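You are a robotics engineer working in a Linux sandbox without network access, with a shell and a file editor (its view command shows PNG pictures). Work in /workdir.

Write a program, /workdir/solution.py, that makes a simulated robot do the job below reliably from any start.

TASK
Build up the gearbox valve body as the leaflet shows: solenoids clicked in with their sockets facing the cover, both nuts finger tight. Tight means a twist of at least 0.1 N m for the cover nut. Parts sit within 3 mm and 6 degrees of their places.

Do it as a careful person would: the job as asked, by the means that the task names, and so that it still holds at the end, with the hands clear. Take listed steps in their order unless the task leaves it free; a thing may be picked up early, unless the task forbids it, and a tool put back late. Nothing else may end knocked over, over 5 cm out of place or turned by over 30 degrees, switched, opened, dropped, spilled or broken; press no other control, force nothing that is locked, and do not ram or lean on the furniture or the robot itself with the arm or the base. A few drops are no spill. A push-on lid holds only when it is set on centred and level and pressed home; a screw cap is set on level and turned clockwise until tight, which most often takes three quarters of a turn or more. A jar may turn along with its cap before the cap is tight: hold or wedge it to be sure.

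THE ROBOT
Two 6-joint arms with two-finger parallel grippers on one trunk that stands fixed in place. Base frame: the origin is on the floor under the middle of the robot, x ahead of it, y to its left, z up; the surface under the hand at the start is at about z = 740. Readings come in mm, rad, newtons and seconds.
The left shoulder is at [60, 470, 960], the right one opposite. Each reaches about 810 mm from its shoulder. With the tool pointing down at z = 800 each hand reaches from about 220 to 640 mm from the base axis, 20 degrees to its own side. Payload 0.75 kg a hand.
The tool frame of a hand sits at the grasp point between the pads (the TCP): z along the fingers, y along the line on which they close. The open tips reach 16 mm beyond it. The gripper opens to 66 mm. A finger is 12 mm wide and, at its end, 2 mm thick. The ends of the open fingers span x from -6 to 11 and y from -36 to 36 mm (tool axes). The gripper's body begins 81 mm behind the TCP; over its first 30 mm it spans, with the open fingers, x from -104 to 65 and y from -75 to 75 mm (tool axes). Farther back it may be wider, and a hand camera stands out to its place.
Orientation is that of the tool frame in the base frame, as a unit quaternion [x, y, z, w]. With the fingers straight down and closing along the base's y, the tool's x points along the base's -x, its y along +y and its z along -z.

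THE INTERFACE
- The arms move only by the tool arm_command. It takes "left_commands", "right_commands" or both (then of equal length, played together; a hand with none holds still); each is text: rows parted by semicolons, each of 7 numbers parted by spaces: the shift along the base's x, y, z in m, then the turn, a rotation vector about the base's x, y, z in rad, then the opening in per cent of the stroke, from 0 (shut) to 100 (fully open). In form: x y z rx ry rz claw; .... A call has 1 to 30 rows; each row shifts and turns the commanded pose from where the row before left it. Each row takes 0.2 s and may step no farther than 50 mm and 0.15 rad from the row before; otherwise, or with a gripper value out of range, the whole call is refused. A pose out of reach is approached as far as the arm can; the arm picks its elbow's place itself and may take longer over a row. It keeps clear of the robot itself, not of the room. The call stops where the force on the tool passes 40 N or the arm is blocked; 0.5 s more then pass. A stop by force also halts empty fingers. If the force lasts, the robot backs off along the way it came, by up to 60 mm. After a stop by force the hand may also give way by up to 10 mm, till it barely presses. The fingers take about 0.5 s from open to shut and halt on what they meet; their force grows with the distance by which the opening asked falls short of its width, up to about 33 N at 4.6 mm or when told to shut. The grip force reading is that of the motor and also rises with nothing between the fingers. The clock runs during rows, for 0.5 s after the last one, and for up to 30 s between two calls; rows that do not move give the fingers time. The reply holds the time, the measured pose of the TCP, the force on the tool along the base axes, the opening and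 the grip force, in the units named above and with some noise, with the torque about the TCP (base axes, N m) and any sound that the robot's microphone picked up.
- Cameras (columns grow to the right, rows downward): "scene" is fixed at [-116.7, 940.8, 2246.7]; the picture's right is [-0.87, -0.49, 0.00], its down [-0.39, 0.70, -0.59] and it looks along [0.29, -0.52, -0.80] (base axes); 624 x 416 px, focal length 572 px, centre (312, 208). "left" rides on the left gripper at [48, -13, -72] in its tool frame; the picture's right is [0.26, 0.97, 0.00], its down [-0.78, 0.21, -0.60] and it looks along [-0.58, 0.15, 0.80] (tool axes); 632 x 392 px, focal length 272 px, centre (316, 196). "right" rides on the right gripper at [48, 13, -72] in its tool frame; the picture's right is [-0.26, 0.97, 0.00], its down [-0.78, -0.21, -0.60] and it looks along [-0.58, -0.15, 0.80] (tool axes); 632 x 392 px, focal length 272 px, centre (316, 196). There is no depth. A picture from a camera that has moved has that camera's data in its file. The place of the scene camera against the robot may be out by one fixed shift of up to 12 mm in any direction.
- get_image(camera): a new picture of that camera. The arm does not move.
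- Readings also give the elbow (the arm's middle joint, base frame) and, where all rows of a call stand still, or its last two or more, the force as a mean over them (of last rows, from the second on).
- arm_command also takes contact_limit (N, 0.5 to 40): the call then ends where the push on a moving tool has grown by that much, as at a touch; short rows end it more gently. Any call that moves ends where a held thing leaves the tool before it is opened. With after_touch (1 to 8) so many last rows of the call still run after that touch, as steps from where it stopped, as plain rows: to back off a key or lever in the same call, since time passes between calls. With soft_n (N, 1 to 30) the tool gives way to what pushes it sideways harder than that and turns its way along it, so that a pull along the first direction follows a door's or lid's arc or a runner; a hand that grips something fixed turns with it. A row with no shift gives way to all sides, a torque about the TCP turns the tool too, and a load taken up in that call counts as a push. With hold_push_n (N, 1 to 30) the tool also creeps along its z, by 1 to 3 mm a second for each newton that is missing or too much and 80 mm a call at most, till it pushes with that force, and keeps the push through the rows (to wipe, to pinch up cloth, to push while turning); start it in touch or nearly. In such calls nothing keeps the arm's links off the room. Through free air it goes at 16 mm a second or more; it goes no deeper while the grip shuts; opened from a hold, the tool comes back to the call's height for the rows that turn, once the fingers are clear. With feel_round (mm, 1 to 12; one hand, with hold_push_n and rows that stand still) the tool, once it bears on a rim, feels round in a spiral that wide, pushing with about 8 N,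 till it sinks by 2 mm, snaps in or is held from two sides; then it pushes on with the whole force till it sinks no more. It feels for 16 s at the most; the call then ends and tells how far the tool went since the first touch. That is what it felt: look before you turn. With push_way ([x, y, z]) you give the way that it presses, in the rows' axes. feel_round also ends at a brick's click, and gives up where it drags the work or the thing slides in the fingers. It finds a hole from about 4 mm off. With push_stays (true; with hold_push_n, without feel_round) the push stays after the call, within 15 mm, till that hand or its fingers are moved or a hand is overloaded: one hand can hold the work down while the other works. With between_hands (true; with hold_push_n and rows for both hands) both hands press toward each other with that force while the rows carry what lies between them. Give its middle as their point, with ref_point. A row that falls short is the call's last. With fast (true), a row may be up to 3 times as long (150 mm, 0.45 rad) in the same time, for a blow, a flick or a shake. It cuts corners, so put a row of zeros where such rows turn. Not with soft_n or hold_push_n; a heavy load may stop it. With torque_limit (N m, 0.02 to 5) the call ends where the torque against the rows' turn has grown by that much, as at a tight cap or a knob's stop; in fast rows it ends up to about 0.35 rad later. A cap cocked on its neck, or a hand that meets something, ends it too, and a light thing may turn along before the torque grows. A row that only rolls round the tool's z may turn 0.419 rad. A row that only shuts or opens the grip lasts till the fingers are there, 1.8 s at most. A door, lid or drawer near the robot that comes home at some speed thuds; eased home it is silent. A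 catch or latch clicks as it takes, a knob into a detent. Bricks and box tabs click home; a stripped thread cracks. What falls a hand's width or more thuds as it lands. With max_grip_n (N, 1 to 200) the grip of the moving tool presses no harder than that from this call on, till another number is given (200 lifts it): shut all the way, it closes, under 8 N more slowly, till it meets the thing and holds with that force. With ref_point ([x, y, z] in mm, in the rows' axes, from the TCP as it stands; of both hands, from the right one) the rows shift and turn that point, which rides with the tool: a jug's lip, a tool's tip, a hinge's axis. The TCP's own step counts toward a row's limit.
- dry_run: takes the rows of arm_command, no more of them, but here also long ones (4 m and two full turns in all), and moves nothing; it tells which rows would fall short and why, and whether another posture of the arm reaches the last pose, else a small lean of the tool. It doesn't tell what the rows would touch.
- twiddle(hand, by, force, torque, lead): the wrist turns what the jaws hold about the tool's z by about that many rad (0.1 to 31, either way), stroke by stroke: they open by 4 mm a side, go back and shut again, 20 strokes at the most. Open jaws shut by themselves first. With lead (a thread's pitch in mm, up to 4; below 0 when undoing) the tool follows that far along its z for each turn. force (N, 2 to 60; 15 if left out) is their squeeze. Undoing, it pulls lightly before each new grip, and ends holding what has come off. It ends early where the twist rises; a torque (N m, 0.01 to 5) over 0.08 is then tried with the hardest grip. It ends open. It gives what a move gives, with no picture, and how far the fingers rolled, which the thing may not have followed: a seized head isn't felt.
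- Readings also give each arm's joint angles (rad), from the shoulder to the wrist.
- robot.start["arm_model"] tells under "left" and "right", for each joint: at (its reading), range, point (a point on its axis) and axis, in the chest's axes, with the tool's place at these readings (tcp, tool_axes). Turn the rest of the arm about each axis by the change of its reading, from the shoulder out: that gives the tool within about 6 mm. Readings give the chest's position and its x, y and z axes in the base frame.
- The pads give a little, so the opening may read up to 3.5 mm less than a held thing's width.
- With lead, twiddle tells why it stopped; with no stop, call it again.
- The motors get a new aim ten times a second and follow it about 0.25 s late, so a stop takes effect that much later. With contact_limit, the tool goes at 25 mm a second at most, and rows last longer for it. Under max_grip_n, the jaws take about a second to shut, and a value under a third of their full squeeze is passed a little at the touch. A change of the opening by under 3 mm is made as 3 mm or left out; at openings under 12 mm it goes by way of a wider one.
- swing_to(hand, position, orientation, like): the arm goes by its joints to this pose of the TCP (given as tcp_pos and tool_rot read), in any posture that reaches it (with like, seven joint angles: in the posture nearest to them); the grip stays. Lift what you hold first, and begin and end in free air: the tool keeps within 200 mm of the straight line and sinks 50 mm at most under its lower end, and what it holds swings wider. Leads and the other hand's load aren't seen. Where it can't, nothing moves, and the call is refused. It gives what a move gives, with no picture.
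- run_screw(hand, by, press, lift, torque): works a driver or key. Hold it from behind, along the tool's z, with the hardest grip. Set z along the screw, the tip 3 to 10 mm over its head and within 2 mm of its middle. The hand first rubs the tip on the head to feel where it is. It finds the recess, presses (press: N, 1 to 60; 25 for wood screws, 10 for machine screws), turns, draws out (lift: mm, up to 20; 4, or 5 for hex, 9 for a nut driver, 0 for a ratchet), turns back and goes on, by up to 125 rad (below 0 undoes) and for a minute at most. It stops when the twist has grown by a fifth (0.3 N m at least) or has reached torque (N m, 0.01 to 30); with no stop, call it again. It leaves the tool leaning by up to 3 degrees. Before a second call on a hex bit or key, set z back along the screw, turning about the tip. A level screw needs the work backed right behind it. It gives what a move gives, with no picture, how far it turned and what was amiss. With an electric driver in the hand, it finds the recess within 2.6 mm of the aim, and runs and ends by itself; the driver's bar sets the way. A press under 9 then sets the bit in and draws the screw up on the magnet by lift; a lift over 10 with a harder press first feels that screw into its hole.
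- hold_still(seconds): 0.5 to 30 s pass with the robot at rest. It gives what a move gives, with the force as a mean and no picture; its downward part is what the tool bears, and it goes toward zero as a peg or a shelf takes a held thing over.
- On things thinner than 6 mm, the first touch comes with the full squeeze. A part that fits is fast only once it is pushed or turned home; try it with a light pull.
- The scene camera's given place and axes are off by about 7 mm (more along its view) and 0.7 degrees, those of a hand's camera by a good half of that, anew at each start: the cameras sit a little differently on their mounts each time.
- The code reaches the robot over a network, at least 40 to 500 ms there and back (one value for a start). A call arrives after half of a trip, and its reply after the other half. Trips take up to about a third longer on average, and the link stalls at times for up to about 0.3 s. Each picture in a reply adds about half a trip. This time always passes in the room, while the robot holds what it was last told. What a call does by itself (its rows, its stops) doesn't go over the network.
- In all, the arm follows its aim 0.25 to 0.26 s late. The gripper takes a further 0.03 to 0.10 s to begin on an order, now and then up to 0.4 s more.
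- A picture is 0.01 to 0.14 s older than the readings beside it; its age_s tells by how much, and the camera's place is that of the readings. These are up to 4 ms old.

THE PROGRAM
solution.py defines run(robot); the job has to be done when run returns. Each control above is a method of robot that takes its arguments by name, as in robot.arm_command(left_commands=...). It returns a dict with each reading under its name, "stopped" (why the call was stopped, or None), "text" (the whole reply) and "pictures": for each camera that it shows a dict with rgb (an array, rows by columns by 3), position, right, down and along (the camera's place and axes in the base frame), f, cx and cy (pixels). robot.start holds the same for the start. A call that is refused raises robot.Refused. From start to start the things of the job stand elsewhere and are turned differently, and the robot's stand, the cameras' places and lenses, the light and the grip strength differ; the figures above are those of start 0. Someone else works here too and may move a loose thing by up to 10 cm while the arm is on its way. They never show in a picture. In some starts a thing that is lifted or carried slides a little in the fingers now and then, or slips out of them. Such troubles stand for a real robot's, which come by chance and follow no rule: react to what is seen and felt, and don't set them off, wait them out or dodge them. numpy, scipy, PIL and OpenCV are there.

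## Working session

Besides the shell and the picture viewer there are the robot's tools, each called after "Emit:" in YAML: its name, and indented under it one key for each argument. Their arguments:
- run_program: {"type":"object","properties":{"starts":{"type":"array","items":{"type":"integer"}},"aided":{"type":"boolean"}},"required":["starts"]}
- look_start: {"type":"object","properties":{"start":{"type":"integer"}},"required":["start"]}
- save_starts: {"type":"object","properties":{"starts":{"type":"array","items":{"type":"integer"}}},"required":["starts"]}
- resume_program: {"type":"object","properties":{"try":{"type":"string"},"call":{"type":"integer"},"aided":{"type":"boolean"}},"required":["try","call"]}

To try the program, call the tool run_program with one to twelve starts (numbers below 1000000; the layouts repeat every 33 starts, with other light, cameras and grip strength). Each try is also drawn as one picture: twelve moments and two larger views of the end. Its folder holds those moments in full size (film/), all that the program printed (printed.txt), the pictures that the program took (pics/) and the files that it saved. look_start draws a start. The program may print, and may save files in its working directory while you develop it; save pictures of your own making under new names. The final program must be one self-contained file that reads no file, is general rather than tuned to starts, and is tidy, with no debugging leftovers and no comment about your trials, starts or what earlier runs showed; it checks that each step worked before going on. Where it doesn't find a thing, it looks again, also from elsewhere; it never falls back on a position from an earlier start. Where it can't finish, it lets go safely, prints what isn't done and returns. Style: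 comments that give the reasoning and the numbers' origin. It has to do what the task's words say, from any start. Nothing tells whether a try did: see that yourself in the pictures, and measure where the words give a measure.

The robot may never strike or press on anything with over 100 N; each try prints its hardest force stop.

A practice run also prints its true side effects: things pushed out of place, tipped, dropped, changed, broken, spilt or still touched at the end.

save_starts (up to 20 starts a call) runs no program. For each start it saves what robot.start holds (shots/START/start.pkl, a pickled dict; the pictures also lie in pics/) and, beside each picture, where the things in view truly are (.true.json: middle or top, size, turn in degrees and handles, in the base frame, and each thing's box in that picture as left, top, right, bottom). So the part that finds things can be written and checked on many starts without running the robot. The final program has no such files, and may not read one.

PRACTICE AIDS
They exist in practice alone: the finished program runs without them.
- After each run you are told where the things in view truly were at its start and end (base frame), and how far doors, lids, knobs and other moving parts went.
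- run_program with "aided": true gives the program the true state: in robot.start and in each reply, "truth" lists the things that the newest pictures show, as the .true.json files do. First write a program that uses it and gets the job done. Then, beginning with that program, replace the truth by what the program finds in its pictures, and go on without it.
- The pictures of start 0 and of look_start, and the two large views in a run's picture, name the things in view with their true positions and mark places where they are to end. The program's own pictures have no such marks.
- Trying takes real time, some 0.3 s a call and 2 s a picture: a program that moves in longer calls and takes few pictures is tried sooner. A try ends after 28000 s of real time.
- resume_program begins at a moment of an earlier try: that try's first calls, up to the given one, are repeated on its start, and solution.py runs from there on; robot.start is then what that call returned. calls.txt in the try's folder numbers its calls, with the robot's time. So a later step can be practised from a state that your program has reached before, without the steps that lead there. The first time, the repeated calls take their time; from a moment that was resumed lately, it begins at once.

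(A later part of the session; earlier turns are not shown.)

```bash
cd /workdir; cat src/d_parts.py src/e_plan.py
```

```text
# ---------------------------------------------------------------- the parts
# Each part has its origin in the middle of its top and z up. Sizes are fitted to hand camera pictures.

# Hue range (degrees), least and most saturation, least and most brightness against the wood's, all with the body
# taken as neutral grey. The wood itself has a hue of 32 and a saturation of 0.42.
PAINTS = {"orange": (10, 28, 0.6, 1, 0.3, 9), "yellow": (44, 62, 0.62, 1, 0.6, 9), "green": (110, 150, 0.35, 1, 0.2, 9),
          "blue": (205, 235, 0.45, 1, 0.2, 9), "red": (-20, 13, 0.33, 1, 0.25, 9), "purple": (245, 295, 0.25, 1, 0.2, 9),
          "brass": (35, 54, 0.5, 1, 0.2, 9), "mesh": (34, 48, 0.42, 1, 0.15, 0.62), "grey": (0, 360, 0, 0.22, 0.6, 9),
          "white": (0, 360, 0, 0.22, 0.8, 9), "black": (0, 360, 0, 0.16, 0.22, 0.6), "dark": (0, 360, 0, 1, 0, 0.55)}
# Sections of a finger: z, least and most x (tool axes), thickness. Read from side views by the other hand.
FINGER = np.array([[-74, -22, 22, 24], [-48, -26, 28, 27], [-33, -21, 20, 22], [-9, -9.5, 14.6, 13], [16.3, -0.4, 9.4, 2.5]])
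TILTS = np.arange(0, 46, 5) * DEG  # of the hand; tipped farther, the camera would lie lower than the fingertips


def painted(view, paint):
    if paint not in view.masks:
        hue, saturation, value = cv2.split(cv2.cvtColor(cv2.GaussianBlur(view.rgb, (0, 0), 0.6), cv2.COLOR_RGB2HSV))
        wood = (abs(hue - 32) < 5) & (abs(saturation - 0.42) < 0.08)
        value = value / (np.median(value[wood]) if wood.sum() > 3000 else np.percentile(value, 75))
        h0, h1, s0, s1, v0, v1 = PAINTS[paint]
        view.masks[paint] = (((hue - h0) % 360 <= h1 - h0) & (saturation >= s0) & (saturation <= s1)
                             & (value >= v0) & (value <= v1)).astype(np.float32)
    return view.masks[paint]


def post(x, y, radius, bottom, top, half=(0, 0)):
    """A solid: an upright cylinder, which half draws out to a block with round corners."""
    return (x, y, *half, radius, bottom, top)


def distances(points, solids):
    """How far each point lies outside the nearest of the solids (below zero inside)."""
    solids, p = np.asarray(solids, float), points[..., None, :]
    d = abs(p[..., :2] - solids[:, :2]) - solids[:, 2:4]
    aside = np.linalg.norm(np.maximum(d, 0), axis=-1) + np.minimum(d.max(-1), 0) - solids[:, 4]
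    above = np.maximum(p[..., 2] - solids[:, 6], solids[:, 5] - p[..., 2])
    return np.where((aside > 0) & (above > 0), np.hypot(aside, above), np.maximum(aside, above)).min(-1)


def finger_section(z):
    return [np.interp(z, FINGER[:, 0], FINGER[:, k]) for k in (1, 2, 3)]


def behind_fingers(view, places):
    """Which of the places the fingers hide."""
    p, eye = apply(inv(view.tool), places), apply(inv(view.tool), view.T[:3, 3])
    z = np.arange(-50.0, 16.4, 2.0)
    u = (z - eye[2]) / np.maximum(p[:, 2:] - eye[2], 1e-6)
    x, y = (eye[k] + u * (p[:, k:k + 1] - eye[k]) for k in (0, 1))
    low, high, thick = finger_section(z)
    return ((u < 1) & (x > low - 1) & (x < high + 1) & (abs(abs(y) - (view.width + thick) / 2) < thick / 2 + 0.5)).any(1)


def ring(z, radius, count=None, y=0.0):
    return circle(0, y, z, radius, count or int(12 + 1.6 * radius))


def rim(eye, z, radius, face=0):
    """What shows of a ring on a cylinder: all of it on an end that faces the eye (1 top, -1 bottom), else the near side."""
    edges = ring(z, radius)
    return edges if face * (eye[2] - z) > 0 else edges[edges[:, :2] @ eye[:2] > 1.5 * radius ** 2]


def flanks(eye, path, radius):
    """The two silhouettes of a tube along a path of places and directions."""
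    side = np.c_[radius * unit(np.cross(path[:, 3:], eye - path[:, :3])), np.zeros((len(path), 3))]
    return np.vstack([path + side, path - side])


def barrel(eye, radius, top, bottom):
    steep = abs(unit(eye)[2])
    return flanks(eye, line((0, 0, top), (0, 0, bottom), int(1 + (top - bottom) / 2.5 * np.sqrt(1 - steep ** 2))), radius)


def polygon(corners, z, count):
    return np.vstack([line((*a, z), (*b, z), count) for a, b in zip(corners, corners[1:])])


def spots(*points):
    return np.array(points, float)


class Kind:
    """What the parts of one sort share, and how they are found in pictures.

    outline(eye) lists their edges. marks are (points, paint, share): so many of the points show that paint (None:
    the part's own), or with a share below zero do not show it. period is the turn that leaves a part looking the
    same (0 if it is round). stored is the height of its top at the start and floor that of what it stands in or on.
    The fingers come down with room to spare on each side, facing one of the azimuths, and take it where it is width
    wide, as far as depth below its top. It is pushed home with push newtons, if need be by fingertips span apart.
    """

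    period, floor, azimuths, leans, pad, room, side = 0.0, TABLE, [0.0], [0.0], 4.3, 6.0, "right"
    push, span = 15.0, 4.0

    def __init__(self):
        self.name, self.solids = type(self).__name__.lower(), np.array(self.solids, float)
        self.height, self.grips = -self.solids[:, 5].min(), np.array(list(itertools.product(self.azimuths, TILTS, self.leans)))
        self.size = (abs(self.solids[:, :2]) + self.solids[:, 2:4] + self.solids[:, 4:5]).max()

    def turns(self):
        """The turns that make no difference to the part."""
        return np.arange(0, 2 * np.pi - 0.01, self.period or 15 * DEG)

    def hold(self, azimuth, tilt, lean):
        """The part's pose in the tool frame.

        Its axis crosses the pads 5 mm behind the tips, so at any tilt it leaves them near their lowest corner.
        """
        T = pointing(azimuth, tilt, lean) @ at(-self.pad, 0, -15 if lean else -11.4)
        tips = apply(T, list(itertools.product((-0.4, 9.4), (-self.width / 2 - self.room, self.width / 2 + self.room), [16.3])))[:, 2]
        return inv(at(z=-min(self.depth + 30 * abs(lean), self.height - 2) - tips.min()) @ T)

    def edges(self, view, T, floor):
        """The edge points that neither the part itself, the floor round it nor the fingers hide."""
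        eye = apply(inv(T), view.T[:3, 3])
        edges = np.vstack(self.outline(eye))
        rays = edges[:, None, :3] + unit(eye - edges[:, :3])[:, None] * np.arange(3, 40, 4.0)[:, None]
        places = apply(T, edges[:, :3])
        return edges[(distances(rays, self.solids).min(1) > -1.5) & (places[:, 2] > floor) & ~behind_fingers(view, places)]

    def likeness(self, view, paint, R, places, count=None):
        """How well the paints match (0 to 1) for a part that is turned by R, at each of the places."""
        score = np.ones(len(places))
        for points, own, share in self.marks[:count]:
            live = np.flatnonzero(score > 0.3)
            for some in np.array_split(live, len(live) // 30000 + 1) if len(live) else []:
                uv = view.project(places[some, None] + points[:, :3] @ R.T)
                shown = np.nan_to_num(sample(painted(view, own or paint), uv)).mean(1)
                score[some] *= np.minimum(1, shown / share if share > 0 else (shown - 1) / share)
        return score

    def contrast(self, view, T, floor, R, places, blur):
        """How clearly the outline shows (0 to 1) at each of many poses near T, given by their turns and places."""
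        edges = self.edges(view, T, floor)
        if len(edges) < 6:
            return np.zeros(len(places))
        normal = blur * edge_normals(view, T, edges)[2]
        uv = view.project(places[:, None] + edges[:, :3] @ np.swapaxes(R, -1, -2))
        step = np.nan_to_num(np.linalg.norm(sample(view.rgb, uv + normal) - sample(view.rgb, uv - normal), axis=2))
        return (step / (step + 30)).mean(1)

    def track(self, view, guess, cov, floor=-np.inf):
        """Fits the part near a guess. Random trials come first, as rings that lie close together trap a plain fit."""
        root, rng, best = np.linalg.cholesky(cov), np.random.default_rng(0), np.zeros(6)
        for scale, blur in ((1.0, 2.0), (0.35, 1.2)):
            trials = np.vstack([best, best + scale * rng.normal(size=(400, 6))])
            d = trials @ root.T
            R = Rotation.from_rotvec(d[:, 3:]).as_matrix() @ guess[:3, :3]
            score = self.contrast(view, nudge(guess, d[0]), floor, R, guess[:3, 3] + d[:, :3], blur)
            best = trials[(score - 0.002 * (trials ** 2).sum(1)).argmax()]
        return Fit(view, view.rgb, lambda T: self.edges(view, T, floor), lambda slope, level: slope > 6, guess, cov, (3, 2, 2),
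                   nudge(guess, root @ best))

    def sureness(self, view, paint, fit):
        """The quality of a fit from close by, where the fingers may hide some of the paint."""
        points, own, share = self.marks[0]
        places = apply(fit.T, points[:, :3])
        places = places[~behind_fingers(view, places) & view.shows(view.project(places))]
        shown = sample(painted(view, own or paint), view.project(places)[None]).mean() if len(places) else share
        return fit.share * min(1, shown / share + 0.4)

    def find(self, view, paint, top, floor, centre, radius):
        """Fits of the parts that stand with their tops at this height within radius of centre, the best first."""
        steps = np.arange(-radius, radius, 2.0)
        places = np.stack(np.meshgrid(steps + centre[0], steps + centre[1], [top]), -1).reshape(-1, 3)
        places = places[view.shows(view.project(places)) & (np.linalg.norm(places - view.T[:3, 3], axis=1) < 420)]
        # The first mark looks the same at any turn, so it can weed out places before turns are tried.
        places = places[self.likeness(view, paint, np.eye(3), places, 1) > 0.5]
        turns = [rz(a) for a in (np.arange(0, self.period, min(0.25, 5 / self.size)) if self.period else [0.0])]
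        scores = np.array([self.likeness(view, paint, R[:3, :3], places) for R in turns])
        fits = []
        while scores.size and scores.max() > 0.55 and len(fits) < 10:
            peak = places[scores.max(0).argmax()]
            near, options = np.linalg.norm(places - peak, axis=1) < self.size + 12, []
            for R, score in zip(turns, scores):
                live = np.flatnonzero(near & (score > 0.4))
                if len(live):
                    value = self.contrast(view, at(*peak) @ R, floor, R[:3, :3], places[live], 1.5) * np.sqrt(score[live])
                    options.append((value.max(), at(*places[live[value.argmax()]]) @ R))
            guess = max(options, key=lambda option: option[0])[1]
            fit = self.track(view, guess, spread(2, 2, 1.2, 0.005, 0.005, 3 / self.size if self.period else 0.01), floor)
            fit.quality = fit.share * self.likeness(view, paint, fit.T[:3, :3], fit.T[None, :3, 3])[0]
            fits.append(fit)
            scores[:, near & (np.linalg.norm(places - guess[:3, 3], axis=1) < self.size + 12) | (places == peak).all(1)] = 0
        return sorted(fits, key=lambda fit: -fit.quality)


class Solenoid(Kind):
    """The socket points along -x."""

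    period, stored, floor = 2 * np.pi, TABLE + 74, TABLE + 30
    width, depth, azimuths = 28, 18, np.arange(-20, 21, 5) * DEG  # turned farther, a pad meets the socket
    side, push, span = "left", 28.0, 8.0
    solids = [post(0, 0, 14, -44, 0), post(0, 0, 8, -66, 0), post(-14, 0, 1, -18, 0, (7.6, 6.6))]
    marks = [(ring(0, 10, 12), None, 0.95), (spots((-19, 5, 0), (-19, -5, 0), (-15, 0, 0)), None, 0.95),
             (np.vstack([ring(0, 17, 12)[[0, 1, 2, 3, 9, 10, 11], :3], spots((-19, 12, 0), (-19, -12, 0), (-26, 0, 0))]), None, -0.75)]

    def outline(self, eye):
        top = ring(-0.5, 13.65, 44)
        edges = [top[top[:, 0] > -10.4], polygon([(-11.5, 7.55), (-22.6, 7.55), (-22.6, -7.55), (-11.5, -7.55)], 0.3, 6),
                 barrel(eye, 13.9, -2, -43), rim(eye, -24.5, 13.9), barrel(eye, 7.7, -46, -63)]
        if eye[0] < -30:  # the black face of the socket shows
            edges += [line((-22.6, -6, z), (-22.6, 6, z), 5) for z in (-2.8, -15)]
        return edges


class Screen(Kind):
    stored, floor, width, depth = TABLE + 46, TABLE + 18, 14, 12
    solids = [post(0, 0, 7, -40, 0)]
    marks = [(ring(0, 4, 8), None, 0.95), (ring(-19, 5, 16), "mesh", 0.25), (ring(-19, 14, 16), "mesh", -0.85)]

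    def outline(self, eye):
        return [rim(eye, -0.4, 6.8, 1), barrel(eye, 6.85, -1, -38), rim(eye, -12.4, 6.85), rim(eye, -39.5, 6.3, -1)]


class Pipe(Kind):
    """A bow with its feet 44 mm apart along y."""

    period, stored, floor, width, depth, azimuths = np.pi, TABLE + 59, TABLE + 18, 10, 13, [np.pi / 2]
    push, span = 12.0, 14.0
    solids = [post(0, 0, 5, -10, 0, (0, 22)), post(0, -22, 5, -53, 0), post(0, 22, 5, -53, 0)]
    marks = [(ring(-5, 2, 6), None, 0.3),
             (spots(*itertools.product((-2, 2), range(-14, 15, 4), [-5]), *itertools.product((-2, 2), (-22, 22), (-13, -20, -27))), None, 0.7),
             (spots(*itertools.product((-9, 9), (-10, 0, 10), [-5]), (0, 33, -5), (0, -33, -5)), None, -0.8)]

    def outline(self, eye):
        a = (np.arange(5) + 0.5) * np.pi / 10
        bend = np.stack([0 * a, 10.5 + 11.5 * np.cos(a), -16.5 + 11.5 * np.sin(a), 0 * a, -np.sin(a), np.cos(a)], 1)
        half = np.vstack([line((0, 22, -52), (0, 22, -16.5), 12), bend, line((0, 10.5, -5), (0, 0, -5), 4)])
        feet = [ring(-53, 5, 16, y) for y in (-22, 22)]
        return ([flanks(eye, np.vstack([half, half * [1, -1, 1, 1, -1, 1]]), 4.9)]
                + [foot[np.cross(foot[:, 3:], [0, 0, 1]) @ unit(eye - foot[0, :3]) > 0.2] for foot in feet])


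class Piston(Kind):
    stored, width, depth = TABLE + 24, 30, 8
    span = 23.5  # on its rim
    solids = [post(0, 0, 15, -24, 0)]
    marks = [(ring(0, 13, 16), None, 0.95), (ring(0, 18, 16), None, -0.9)]

    def outline(self, eye):
        return [rim(eye, 0, 15, 1), ring(0, 11.1), barrel(eye, 15, -1, -23), rim(eye, -17.2, 15), rim(eye, -20.3, 15)]


class Spring(Kind):
    stored, floor, width, depth = TABLE + 38, TABLE + 18, 18, 11
    push, span = 3.0, 13.0
    solids = [post(0, 0, 9, -32, 0)]
    marks = [(ring(0, 7.5, 12), None, 0.85), (ring(0, 12, 12), None, -0.7), (ring(-10, 7.5, 12), None, 0.5)]

    def outline(self, eye):
        return [rim(eye, -0.3, 8.5, 1), ring(-0.3, 6.7), barrel(eye, 8.8, -1, -31), rim(eye, -31.5, 8.7, -1)]


class Cover(Kind):
    """It lies along y."""

    period, stored, width, depth, azimuths = np.pi, TABLE + 28, 44, 20, [np.pi / 2]
    leans, room = np.arange(-28, 29, 7) * DEG, 9.0  # far out, only a hand that leans across it gets there
    side, span = "left", 12.0
    solids = [post(0, 0, 4, -28, 0, (18, 86))]
    marks = [(ring(0, 10, 6), None, 0.9), (spots(*itertools.product((-17, 17), range(-84, 85, 24), [0])), None, 0.95),
             (spots(*itertools.product((-27, 27), (-70, 0, 70), [0]), (0, 95, 0), (0, -95, 0)), None, -0.8),
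             (spots((0, 78, 0), (0, -78, 0)), None, -0.6)]

    def outline(self, eye):
        return ([line((x, -82, 0), (x, 82, 0), 36) for x in (-22, 22)] + [line((-15, y, 0), (15, y, 0), 10) for y in (-90, 90)]
                + [ring(0, 3.9, 20, y) for y in (-78, 78)] + [ring(1.3, 15.2, 20, y) for y in (-40, 0, 40)])


class Nut(Kind):
    """Two of its flats face along y."""

    period, stored, width, depth = np.pi / 3, TABLE + 13, 13, 9
    pad = 0.0  # it has to sit on the wrist's axis to be screwed on
    solids = [post(0, 0, 7.5, -13, 0), post(0, 0, 8.5, -13, -11)]
    marks = [(ring(0, 5.6, 12), None, 0.7), (ring(0, 1.8, 6), "dark", 0.7), (ring(0, 13, 12), None, -0.7)]

    def outline(self, eye):
        corners = [(7.5 * np.cos(a), 7.5 * np.sin(a)) for a in np.arange(7) * np.pi / 3]
        return [ring(0, 4.2, 24), polygon(corners, 0, 3), rim(eye, -12.8, 8.45)]


SOLENOID, SCREEN, PIPE, PISTON, SPRING, COVER, NUT = Solenoid(), Screen(), Pipe(), Piston(), Spring(), Cover(), Nut()


# ---------------------------------------------------------------- what stands where, and how to reach it

class Part:
    """A part and where it is; floor is the height of what it stands in or on."""

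    def __init__(self, kind, paint, T, floor):
        self.kind, self.paint, self.T, self.floor = kind, paint, T, floor
        self.score, self.stops = 0.0, 0  # how surely it was seen; how often it has been set down on the way


class Seat:
    """A place for a part. Its foot enters there at the height of mouth, and it shows from floor up."""

    def __init__(self, kind, paint, place, top, mouth=0.0, floor=None):
        self.kind, self.paint, self.T, self.mouth = kind, paint, at(*place, top), mouth
        self.floor = mouth if floor is None else floor


# The leaflet's steps in their order, with the colours as it shows them from the robot's left to its right. The
# solenoids go in from the far end, so that a vacant hole is at hand to pass them from one arm to the other.
LEAFLET = ([Seat(SOLENOID, paint, hole, 44) for hole, paint in zip(SOLENOID_HOLES, ("blue", "yellow", "yellow", "green", "blue", "orange"))][::-1]
           + [Seat(SCREEN, "black", hole, 16) for hole in SCREEN_HOLES] + [Seat(PIPE, "brass", np.mean(PIPE_HOLES, 0), 29)]
           + [Seat(PISTON, "grey", bore, 6) for bore in BORES]
           + [Seat(SPRING, paint, bore, 19, 6) for bore, paint in zip(BORES, ("red", "white", "purple"))]
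           + [Seat(COVER, "grey", BORES[1], 28, STUD_TOP, 0)] + [Seat(NUT, "brass", stud, 41, STUD_TOP, 28) for stud in STUDS])

BODY = [post(2.7, 0, 8, TABLE, 0, (64, 127)), post(2.7, 0, 4, TABLE, -25, (78, 143)), post(2.7, 0, 4, TABLE, -38, (12, 162)),
        *(post(*stud, 4, 0, STUD_TOP) for stud in STUDS)]
STOPOVER_COST = 4.0
CLEAR = 60.0  # a height that is over all things on the bench; the solenoids' tops are at 44


def finger_points(opening):
    z = np.r_[np.arange(16.3, -18, -4.2), -25, -33, -48, -60]
    low, high, thick = finger_section(z)
    return np.vstack([np.c_[low + u * (high - low), side * (opening / 2 + v * thick), z]
                      for u, v in ((0, 0), (1, 0), (0.1, 0.8), (0.5, 1), (0.9, 0.8)) for side in (-1, 1)])


# The fingers' rail, the camera and the housing, as seen from the fingers (tool frame).
HAND_POINTS = np.array([*itertools.product((-24, 0, 24), np.linspace(-76, 76, 9), [-74]), *itertools.product((44, 66), (-24, -8, 8, 24), (-70, -92)),
                        *itertools.product(np.linspace(-106, -40, 4), (-28, 0, 28), [-95])], float)


class Bench:
    """The things on the bench, as far as they are known."""

    def __init__(self):
        self.loose, self.fitted, self.trays = [], [], []

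    def clearance(self, points, skip=None, body=BODY, trays=True):
        """How far the points keep from everything but skip."""
        things = [(part.T, part.kind.solids) for part in self.loose + self.fitted if part is not skip]
        flat = points.reshape(-1, 3)
        gaps = distances(flat, body + self.trays * trays)
        for T, solids in things:
            near = np.flatnonzero((flat[:, 2] < T[2, 3] + 40) & (abs(flat[:, :2] - T[:2, 3]).max(1) < 130))
            gaps[near] = np.minimum(gaps[near], distances(apply(inv(T), flat[near]), solids))
        return gaps.reshape(points.shape[:-1])

    def hides(self, view, places):
        """Which places on the body the fingers or a part hide."""
        rays = places[:, None] + (view.T[:3, 3] - places)[:, None] / view.T[2, 3] * np.arange(2, 48, 4.0)[:, None]
        return behind_fingers(view, places) | (self.clearance(rays, body=BODY[3:]).min(1) < 1.5)

    def strain(self, arm, poses, opening, skip=None):
        """A cost for having the hand at each of the poses: about 1 for each thing that is slightly awkward."""
        q, reach = (np.array(column) for column in zip(*map(arm.joints, poses)))
        # Towards full reach the elbow follows less and less exactly.
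        cost = (np.maximum(reach - 560, 0) / 15) ** 2 + (q[:, 5] / 2) ** 2
        cost[(reach > LONGEST_REACH - 2) | (q < JOINT_LOW + 0.05).any(1) | (q > JOINT_HIGH - 0.05).any(1)] = np.inf
        live = np.flatnonzero(np.isfinite(cost))
        if len(live):
            fingers, hand = (np.array([apply(poses[i], points) for i in live]) for points in (finger_points(opening), HAND_POINTS))
            # The tips have to come close to what the part stands on, so their last 8 mm are not counted.
            fingers[..., 2] = np.maximum(fingers[..., 2], fingers[..., 2].min(1, keepdims=True) + 8)
            fingers = self.clearance(fingers, skip).min(1)
            hand = np.minimum(self.clearance(hand, skip), hand[..., 2] - TABLE).min(1)
            cost[live] += (np.maximum(5 - fingers, 0) / 1.5) ** 2 + (np.maximum(15 - hand, 0) / 4) ** 2
        return cost

    def grips(self, arm, part, T, room):
        """For each way to grip the part, the least cost of having it at T, and the turn of the part that gives it."""
        kind = part.kind
        hands = [inv(kind.hold(*grip)) for grip in kind.grips]
        cost = self.strain(arm, [T @ rz(turn) @ hand for hand in hands for turn in kind.turns()], kind.width + 2 * room, part)
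        cost = cost.reshape(len(hands), -1)
        return cost.min(1), kind.turns()[cost.argmin(1)]


class Carry:
    """The best way for one arm to take a part to a seat in one grip, given the costs of the grips at both ends."""

    def __init__(self, arm, part, seat, taking, leaving):
        azimuth, tilt, lean = part.kind.grips.T
        cost = taking[0] + leaving[0] + (tilt / (20 * DEG)) ** 2 + (lean / (10 * DEG)) ** 2
        if part.kind is SOLENOID:
            cost += (azimuth / (18 * DEG)) ** 4
        if seat.mouth > TABLE:  # a leaning grip is not exact enough to fit a part, and a nut is screwed on from above
            cost[(lean != 0) | (tilt > 0) & (part.kind is NUT)] = np.inf
        best = cost.argmin()
        self.arm, self.part, self.seat, self.cost, self.grip = arm, part, seat, cost[best], part.kind.grips[best]
        self.hold, self.first, self.last = part.kind.hold(*self.grip), rz(taking[1][best]), rz(leaving[1][best])


def stopovers(bench, part):
    """Free places where a part can be stood to change arms or grip: in front of the body, or in a vacant hole."""
    kind = part.kind
    if kind is SOLENOID:
        seats = [Seat(kind, part.paint, seat.T[:2, 3], 45.5) for seat in LEAFLET if seat.kind is kind and seat.paint != part.paint]
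        return [seat for seat in seats if bench.clearance(apply(seat.T, [(0, 0, -5)]), part)[0] > 20]
    seats = [Seat(kind, part.paint, (-165, y), TABLE + kind.height, TABLE) for y in range(-120, 121, 40)]
    foot = np.vstack([circle(x, y + side * half, 3 - kind.height, across + radius, 12)[:, :3]
                      for x, y, across, half, radius, _, _ in kind.solids for side in (-1, 0, 1)])
    return [seat for seat in seats if bench.clearance(apply(seat.T, foot), part).min() > 20]


def plan(bench, arms, parts, seat):
    """The next carry of one of the parts: straight to the seat, or to a stopover where that is much easier."""
    @functools.lru_cache(None)
    def grips(arm, part, place):
        return bench.grips(arm, part, place.T, part.kind.room if place is part else 3)

    def best(part, start, goal):
        return min((Carry(arm, part, goal, grips(arm, part, start), grips(arm, part, goal)) for arm in arms), key=lambda carry: carry.cost)

    direct = min((best(part, part, seat) for part in parts), key=lambda carry: carry.cost)
    options = [(direct.cost, direct)]
    if direct.cost > STOPOVER_COST:
        part = min(parts, key=lambda part: min(grips(arm, part, part)[0].min() for arm in arms))
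        for stop in stopovers(bench, part):
            first = best(part, part, stop)
            options.append((first.cost + best(part, stop, seat).cost + STOPOVER_COST * 4 ** part.stops, first))
    cost, carry = min(options, key=lambda option: option[0])
    if cost > 80:
        raise Trouble("no grip reaches both the part and its place")
    return carry
```

```bash
cd /workdir; cat src/b_vision.py; cat tmp/d.py tmp/n.sh tmp/build.sh tmp/v.py tmp/g.py; ls runs | tail; ls runs/016_start7
```

```text
# ---------------------------------------------------------------- fitting outlines to pictures

class View:
    """A picture together with the pose of its camera (x right, y down, z along), and the hand's pose and opening."""

    def __init__(self, rgb, f, centre, T, tool, width):
        self.rgb, self.f, self.centre, self.T = rgb.astype(np.float32), f, np.array(centre) - 0.5, T
        self.tool, self.width, self.masks = tool, width, {}

    def project(self, points):
        d = (points - self.T[:3, 3]) @ self.T[:3, :3]
        return self.centre + self.f * d[..., :2] / np.maximum(d[..., 2:], 1.0)

    def shows(self, uv):
        return ((uv > 2) & (uv < np.array(self.rgb.shape[1::-1]) - 3)).all(-1)

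    def plan(self, image, z, corner, size, step):
        """The image as seen from above, taken to lie at height z; rows run along x and columns along y."""
        x, y = np.meshgrid(*(c + np.arange(0, s, step) for c, s in zip(corner, size)), indexing="ij")
        return sample(image, self.project(np.stack([x, y, np.full_like(x, z)], -1)))


def sample(image, uv):
    uv = uv.astype(np.float32)
    return cv2.remap(image, uv[..., 0], uv[..., 1], cv2.INTER_LINEAR, borderValue=(np.nan,) * 4)


def circle(x, y, z, radius, count):
    """Edge points as rows of place and direction. Outlines run anticlockwise, seen from above, round the darker side."""
    a = np.arange(count) * 2 * np.pi / count
    c, s, o = np.cos(a), np.sin(a), np.zeros(count)
    return np.stack([x + radius * c, y + radius * s, z + o, -s, c, o], 1)


def line(a, b, count):
    a, b = np.array(a, float), np.array(b, float)
    return np.c_[a + np.outer((np.arange(count) + 0.5) / count, b - a), np.tile(unit(b - a), (count, 1))]


def backwards(edges):
    return edges * [1, 1, 1, -1, -1, -1]


def edge_normals(view, T, edges):
    """Places of the edge points, their pixels, and the picture's normals towards the brighter side."""
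    places = apply(T, edges[:, :3])
    uv = view.project(places)
    along = unit(view.project(places + 0.1 * edges[:, 3:] @ T[:3, :3].T) - uv)
    return places, uv, along[:, ::-1] * [-1, 1]


def find_edges(image, uv, normal, reach):
    """The offset of the best edge along each normal, to a fraction of a pixel; its slope; the level behind it.

    In a grey image only rising edges count, in a colour image any change does.
    """
    s = np.arange(-reach - 3, reach + 3.01, 0.5)
    rays = uv[:, None] + normal[:, None] * s[:, None]
    profile = sum(sample(image, rays + k * (normal[:, ::-1] * [1, -1])[:, None]) for k in (-1, 0, 1)) / 3
    slope, peaks = np.zeros_like(profile), np.zeros(profile.shape[:2])
    slope[:, 2:-2] = np.nan_to_num(profile[:, 4:] - profile[:, :-4] + profile[:, 3:-1] - profile[:, 1:-3]) / 3
    if image.ndim == 3:
        slope, profile = np.linalg.norm(slope, axis=2), profile[..., 0]
    peaks[:, 1:-1] = slope[:, 1:-1] * (slope[:, 1:-1] >= np.maximum(slope[:, 2:], slope[:, :-2]))
    peaks[:, abs(s) > reach] = 0
    i, j = np.arange(len(uv)), np.clip((peaks * np.exp(-0.5 * (s / reach) ** 2)).argmax(1), 1, len(s) - 2)
    a, b, c = slope[i, j - 1], peaks[i, j], slope[i, j + 1]
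    offset = s[j] + 0.25 * np.clip((a - c) / (a - 2 * b + c - 1e-9), -1, 1)
    return offset, b, np.nan_to_num(profile[i, np.minimum(j + 6, len(s) - 1)])


def spread(*sigmas):
    """The covariance for these standard deviations of a pose (shifts and turns, as for nudge)."""
    return np.diag(np.square(sigmas))


class Fit:
    """The pose T of a thing, from moving its outline onto the edges in a picture.

    outline(T) gives the edge points that show, in the thing's frame, good(slope, level) tells which measured edges
    count, and cov how far the pose may be off the guess. hits is the number of points that end within a pixel of
    an edge, share their part of those in the picture.
    """

    def __init__(self, view, image, outline, good, guess, cov, reaches, start=None):
        prior = np.linalg.inv(cov)
        self.T, self.cov, self.hits, self.share = guess if start is None else start, cov, 0, 0.0
        for reach in reaches:
            edges = outline(self.T)
            if len(edges) < 6:
                self.hits, self.share = 0, 0.0
                return
            _, uv, normal = edge_normals(view, self.T, edges)
            offset, slope, level = find_edges(image, uv, normal, reach)
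            shown = view.shows(uv)
            ok = good(slope, level) & shown
            target, normal = (uv + normal * offset[:, None])[ok], normal[ok]
            for _ in range(4):
                places = apply(self.T, edges[ok, :3])
                d = apply(inv(view.T), places)
                miss = ((target - view.project(places)) * normal).sum(1)
                g = (np.c_[normal, -(normal * d[:, :2]).sum(1) / d[:, 2]] * view.f / d[:, 2:]) @ view.T[:3, :3].T
                J = np.c_[g, np.cross(places - self.T[:3, 3], g)]
                # Neighbouring points share their errors, so each counts as if it were good to one pixel only.
                weighted = J / (1 + (miss * 4 / reach) ** 2)[:, None]
                self.cov = np.linalg.inv(weighted.T @ J + prior)
                self.T = nudge(self.T, self.cov @ (weighted.T @ miss - prior @ gap(guess, self.T)))
            self.hits = int((abs(miss) < 1).sum())
            self.share = self.hits / max(shown.sum(), 20)


def body_lines():
    """The body's outline and its five printed Z-shaped channels, each 2.8 mm wide."""
    (x0, x1), y = BODY_X, BODY_Y
    edges = [line((x1, y - 12, 0), (x1, 12 - y, 0), 40), line((x0, 12 - y, 0), (x0, y - 12, 0), 40),
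             line((x0 + 12, y, 0), (x1 - 12, y, 0), 24), line((x1 - 12, -y, 0), (x0 + 12, -y, 0), 24)]
    for (_, y), bend in zip(SOLENOID_HOLES, (20, 13, 6, 20, 13)):
        for a, b in (((29, y), (bend + 3, y)), ((bend, y + 3), (bend, y + 15)), ((bend - 3, y + 18), (-2, y + 18))):
            middle = line((*a, 0), (*b, 0), int(np.hypot(*np.subtract(a, b)) / 3))
            side = np.c_[1.39 * np.cross(middle[:, 3:], [0, 0, 1]), np.zeros((len(middle), 3))]
            edges += [middle + side, backwards(middle - side)]
    return np.vstack(edges)


BODY_LINES = body_lines()
BODY_RIMS = np.vstack([circle(x, y, 0, r, int(8 + 1.5 * r)) for x, y, r in HOLES])


def body_outline(eye):
    """Only the near half of a hole's rim is sharp: the far half runs into the lit chamfer."""
    near = (unit(eye - BODY_RIMS[:, :3]) * np.cross(BODY_RIMS[:, 3:], [0, 0, 1])).sum(1) > -0.1
    return np.vstack([BODY_LINES, BODY_RIMS[near]])


def bright_edge(slope, level):
    ok = slope > 0.04 * level + 2
    return ok & (level > 0.7 * np.percentile(level[ok], 70)) if ok.any() else ok


def fit_body(view, guess, cov, reaches, hidden=None):
    """In the blue channel the grey top is much brighter than the wood, the holes and the fingers."""
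    edges = body_outline(apply(inv(guess), view.T[:3, 3]))
    edges = edges[~hidden(edges[:, :3])] if hidden else edges
    return Fit(view, view.rgb[..., 2].copy(), lambda T: edges, bright_edge, guess, cov, reaches)


def search_body(view):
    """Finds the body anywhere within 350 mm of the frame's origin by its pattern of dark holes."""
    step, corner = 2.0, np.array([-350.0, -350.0])
    top = np.nan_to_num(np.log(view.plan(np.ascontiguousarray(view.rgb[..., 2]), 0, corner, (700, 700), step) + 25), nan=4.0)
    grid = np.stack(np.meshgrid(np.arange(-100, 101, step), np.arange(-160, 161, step), indexing="ij"), -1)
    guesses = []
    for yaw in np.arange(-21, 22, 3) * DEG:
        d = np.linalg.norm((grid @ rz(yaw)[:2, :2])[:, :, None] - HOLES[:, :2], axis=3) - HOLES[:, 2]
        round_it, inside = (d > 1) & (d < 7), d < -1
        score = cv2.filter2D(top, -1, (round_it / round_it.sum((0, 1)) - inside / inside.sum((0, 1))).sum(2))
        best = np.unravel_index(score.argmax(), score.shape)
        guesses.append((score[best], at(*(corner + step * np.array(best))) @ rz(yaw)))
    guesses.sort(key=lambda g: -g[0])
    fits = [fit_body(view, T, spread(40, 40, 40, 0.15, 0.15, 0.15), (12, 8, 6, 4, 3, 2)) for _, T in guesses[:4]]
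    return max(fits, key=lambda fit: fit.hits)


def finger_edges():
    """The outline of the open fingers' last 25 mm (inner edge, tip, outer edge), fitted to hand camera pictures."""
    edges = []
    for side in (-1, 1):
        a, b, c = np.array([[-0.35, 33 * side, 16.3], [9.35, 33 * side, 16.3], [9.35, 35.5 * side, 16.3]])
        inner, outer = np.array([[-0.36, 0.10 * side, -1], [0.21, 0.42 * side, -1]])
        finger = np.vstack([line(a + 25 * inner, a + 3 * inner, 14), line(a + [1.5, 0, 0], b - [1.5, 0, 0], 10),
                            line(c + 4 * outer, c + 25 * outer, 14)])
        edges.append(finger if side < 0 else backwards(finger))
    return np.vstack(edges)


def fit_fingers(view, image):
    """The tool's pose in a view whose camera stands at its nominal place in the tool frame."""
    edges = finger_edges()
    dim = np.log(image + 15)

    def contrast(T):
        _, uv, normal = edge_normals(view, T, edges)
        return np.nansum(np.minimum(sample(dim, (uv + 3 * normal)[None]) - sample(dim, (uv - 3 * normal)[None]), 0.4))

    guess = max((at(*d) for d in itertools.product(range(-10, 11, 2), range(-10, 11, 2), range(-12, 13, 4))), key=contrast)
    # The cameras' mounts are off by some millimetres but by less than half a degree.
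    return Fit(view, image, lambda T: edges, lambda slope, level: slope > 4, guess, spread(8, 8, 8, 0.007, 0.007, 0.007), (8, 5, 3, 2))
import sys,pickle,time,glob
for _f in sorted(glob.glob('/workdir/src/[a-h]_*.py')): exec(compile(open(_f).read(),_f,'exec'))
np.set_printoptions(suppress=True,linewidth=200,precision=2)
from v import grid,plot
def log(run): return pickle.load(open(f'/workdir/runs/{run}/log.pkl','rb'))
def views(run,L=None):
    out=[]
    for e in (L or log(run)):
        if e[0]=='view':
            v=View(cv2.imdecode(e[3],1),e[5],(316,196),e[4],e[6],e[7]); v.id,v.name,v.tool,v.width,v.q,v.errors=e[1],e[2],*e[6:10]; out.append(v)
    return out
def u8(v,gam=1): return (255*(np.clip(v.rgb,0,255)/255)**gam).astype(np.uint8)
def lab(im,t): im=np.ascontiguousarray(im); cv2.putText(im,str(t),(4,im.shape[0]-6),0,.6,(0,255,0),2); return im
def dots(im,uv,s=1,c=(0,255,0)):
    for p in uv:
        if np.isfinite(p).all() and abs(p).max()<5000: cv2.circle(im,tuple(np.round(((p+.5)*s-.5)*8).astype(int)),6,c,-1,cv2.LINE_AA,3)
def balance(V):
    for name in ('left','right'):
        g=np.stack(np.meshgrid(np.arange(-15,35,5.),np.arange(-60,120,5.)),-1).reshape(-1,2); P=np.c_[g,0*g[:,0]]
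        c=np.vstack([sample(v.rgb,v.project(P)[None])[0] for v in V[:16] if v.name==name]); c=c[np.isfinite(c[:,0])]; c=c[c.sum(1)>np.percentile(c.sum(1),50)]
        w=np.median(c/c.mean(1,keepdims=True),0).astype(np.float32)
        for v in V:
            if v.name==name: v.rgb=v.rgb/w
    return V
def crop(v,K,T,floor=-1e9,txt='',z=4,h=150,gam=.8):
    c=v.project(apply(T,(0,0,-K.height/3))); M=np.array([[z,0,h-z*c[0]],[0,z,h-z*c[1]]]); im=cv2.warpAffine(u8(v,gam),M,(2*h,2*h),flags=cv2.INTER_CUBIC)
    e=K.edges(v,T,floor)
    if len(e): dots(im,(v.project(apply(T,e[:,:3]))-c)*z+h)
    cv2.putText(im,txt,(2,12),0,.45,(255,255,255),1); return im
#!/bin/bash
sed 's/  */ /g; s/\[ /[/g; s/ \]/]/g' /workdir/runs/$1/notes.txt | cut -c1-${2:-230}
#!/bin/bash
cd /workdir/src; cat [a-h]_*.py $1 z_dev.py > ../solution.py; python3 -m py_compile ../solution.py; rm -rf ../__pycache__
import sys,pickle,cv2,numpy as np
def logs(run): return pickle.load(open(f'/workdir/runs/{run}/log.pkl','rb'))
def img(e): return e[2]['pictures'][e[0]]['rgb']
def grid(ims,cols,out,scale=1):
    h=max(i.shape[0] for i in ims); w=max(i.shape[1] for i in ims)
    rows=(len(ims)+cols-1)//cols
    M=np.zeros((rows*h,cols*w,3),np.uint8)
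    for k,i in enumerate(ims):
        M[(k//cols)*h:(k//cols)*h+i.shape[0],(k%cols)*w:(k%cols)*w+i.shape[1]]=i
    if scale!=1: M=cv2.resize(M,None,fx=scale,fy=scale,interpolation=cv2.INTER_CUBIC if scale>1 else cv2.INTER_AREA)
    cv2.imwrite(out,M[...,::-1])
def plot(panels,out,w=1200,h=150):
    cols=[(0,0,0),(200,80,0),(0,0,220),(0,150,0),(150,0,150),(0,150,200)]
    M=np.full((h*len(panels),w,3),255,np.uint8)
    for k,Y in enumerate(panels):
        Y=np.array(Y,float); Y=Y[:,None] if Y.ndim==1 else Y; lo,hi=np.nanmin(Y),np.nanmax(Y)+1e-9
        for c in range(Y.shape[1]):
            P=np.c_[50+np.arange(len(Y))*(w-60)/max(len(Y)-1,1),k*h+8+(hi-Y[:,c])/(hi-lo)*(h-16)]
            cv2.polylines(M,[(P*16).astype(np.int32)],False,cols[c%6],1,cv2.LINE_AA,4)
        cv2.putText(M,'%.1f'%hi,(0,k*h+14),0,.4,(0,0,0));cv2.putText(M,'%.1f'%lo,(0,k*h+h-6),0,.4,(0,0,0)); cv2.line(M,(0,k*h),(w,k*h),(180,180,180))
    cv2.imwrite(out,M)
import numpy as np, pickle, json
def load(s): return pickle.load(open(f'/workdir/shots/{s}/start.pkl','rb'))
def ray(p,u,v):
    d=np.array(p['along'])+np.array(p['right'])*(u-p['cx'])/p['f']+np.array(p['down'])*(v-p['cy'])/p['f']
    return d/np.linalg.norm(d)
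def hit(p,u,v,z):
    d=ray(p,u,v); o=np.array(p['position']); return o+d*(z-o[2])/d[2]
def proj(p,X):
    d=np.asarray(X,float)-np.array(p['position'])
    return np.stack([p['cx']+p['f']*(d@np.array(p['right']))/(d@np.array(p['along'])),p['cy']+p['f']*(d@np.array(p['down']))/(d@np.array(p['along']))],-1)
def truth(s):
    th={}
    for c in ('scene','left','right'):
        for t in json.load(open(f'/workdir/shots/{s}/pics/000_{c}.true.json'))['things']:
            th[(t['name'],tuple(t['centre']))]=t
    return list(th.values())
015_start1
015_start15
015_start2
015_start20
015_start24
015_start31
015_start7
015_start8
016_start0
016_start7
calls.txt
film
film.png
log.pkl
notes.txt
pics
printed.txt
solution.py
```

```bash
cd /workdir; tmp/n.sh 016_start7 260 | tail -62
```

```text
 inside [1.01 -0.91 6.79 0.29 -0.59 0.06] [-3.7 3. 6.9]
 over [0.28 0.45 -0.8 0.13 0.06 0.02] 568.85
 inside [1.55 -0.37 7.2 0.1 -0.62 -0.38] [-4.8 6.4 7.1]
 over [0.36 -0.15 0.48 0.13 0.07 0.01] 569.08
 inside [1.41 -0.22 1.41 -0.14 -0.08 -0.16] [-0.6 2.6 0.7]
 down [1.42 -0.1 1.21 -0.2 -0.05 0.1] [1.1 -1.1 1.1]
 press 4 [0.88 -0.08 -1.87 -0.16 0.2 0.1] [3.1 -3.7 2.6] 26.6
solenoid blue right [49.9 -63.] [-5. 40. 0.] 5.43 0.0 0.0 call 150
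 pick 153 64 0.81 0.81 [-0.26 0.46 -2.81 -0.08 -0.08 0.07]
 at [0.45 0.02 -0.42 0.01 -0.01 -0.08]
 width 26.5 [0.94 0.02 -0.13 -0. -0.15 -0.08]
 body 14 0.64 [-0.22 0.65 -0.64 0.11 -0.03 -0.01]
 hold 167 37 0.39 [-0.4 -0.23 -0.08 -0.05 -0.35 0.08] 52 0.56 [0.92 0.03 -1.36 -0.01 -2.29 -0.61]
 over [-0.47 -0.23 -0.21 -0.04 0.1 -0.26] 545.85
 inside [0.25 -0.29 2.35 0.21 -0.09 0.06] [0.2 1. 0.]
 down [-0.09 -0.01 2.77 0.26 -0.16 -0.05] [-0.6 0.6 1.5]
 press 5.6 [-0.36 0.3 0.63 -0. -0.25 0.34] [1.1 2. 7.3] 26.5
 press 11.2 [-0.34 0.19 0.58 -0.18 -0.23 0.16] [-2.8 -1.8 14.2] 26.5
 press 16.8 [-0.36 -0. 0.54 -0.26 -0.32 0.03] [1.7 2.9 16.3] 26.5
 #181 t=270.9 arm_command None ['heard: snap']
 press 22.4 [-1.14 0.1 -0.25 -0.25 -0.11 0.02] [-0.9 0.6 23.4] 26.5
 body 10 0.5 [-0. 0.75 -0.63 0.05 0.02 0.05]
 misfit 185 66 0.82 0.82 [0.04 0.73 -1.4 -0.28 -0.72 0.22] 0.29
solenoid green left stop [49.9 105.] [-10. 15. 0.] 1.14 0.0 0.0 call 185
 pick 188 76 0.86 0.86 [-2.43 1.61 -0.76 -0. 0.03 1.64]
 at [0.19 -0.17 0.08 0.09 -0.13 -0.03]
 width 26.5 [-0.7 0.46 -0.69 0.25 -0.06 -0.12]
 body 87 0.93 [-0.48 -0.05 -0.96 0.05 -0.09 0.02]
 hold 197 63 0.88 [0.46 -0.12 -0.12 0.03 -0.29 -0.07] 61 0.85 [0.41 -0.09 -0.09 0.05 -0.77 0.17]
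 over [0.67 -0.69 -1.01 -0.21 -0.05 -0.04] 573.39
 inside [-0.26 -0.49 0.43 0.14 -0.1 0.15] [0.7 -0.9 1.]
 down [0.04 -0.1 0.7 -0.07 -0.1 0.03] [1.5 -1. 1.]
 press 4 [-0.29 -0.09 -2.16 -0.05 0.13 0.03] [3.1 -3.7 4.7] 26.5
solenoid green left [49.9 -21.] [-15. 45. 0.] 7.73 0.0 0.0 call 211
 pick 213 63 0.78 0.78 [-0.63 -0.17 -1.75 -0.05 -0.11 -1.8]
 at [-0.36 0.18 0.48 0.03 -0.1 -0.14]
 width 26.5 [-0.41 0.28 -0.16 0.05 0.02 -0.15]
 #220 t=324.8 arm_command stopped in row 4 (left hand): the force on the tool passed its limit at 40 N (the readings are from after the stop); the commanded pose is now the measured one ['stopped in row 4 (left hand): the force on the tool passed its limit at 
Traceback (most recent call last):
 File "solution.py", line 1332, in run
 try: _run(_Rec(robot))
 ~~~~^^^^^^^^^^^^^
 File "solution.py", line 1300, in run
 job.fit(seat)
 ~~~~~~~^^^^^^
 File "solution.py", line 1274, in fit
 snapped = self.screw(carry) if seat.kind is NUT else self.insert(carry, True)
 ~~~~~~~~~~~^^^^^^^^^^^^^
 File "solution.py", line 1193, in insert
 T, inside = self.enter(carry)
 ~~~~~~~~~~^^^^^^^
 File "solution.py", line 1170, in enter
 self.travel(arm, at(z=7) @ touch @ seat.T @ carry.last @ inv(arm.hold))
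 ~~~~~~~~~~~^^^^^^^^^^^^^^^^^^^^^^^^^^^^^^^^^^^^^^^^^^^^^^^^^^^^^^^^^^^^
 File "solution.py", line 994, in travel
 self.guard(arm, arm.follow(arm.line(start, up, 22) + arm.arc(up, over, 32) + arm.line(over, T, 18)))
 ~~~~~~~~~~^^^^^^^^^^^^^^^^^^^^^^^^^^^^^^^^^^^^^^^^^^^^^^^^^^^^^^^^^^^^^^^^^^^^^^^^^^^^^^^^^^^^^^^^^^
 File "solution.py", line 1004, in guard
 raise Trouble("the hand was stopped on its way")
<run_path>.Trouble: the hand was stopped on its way

cpu 15.06
```

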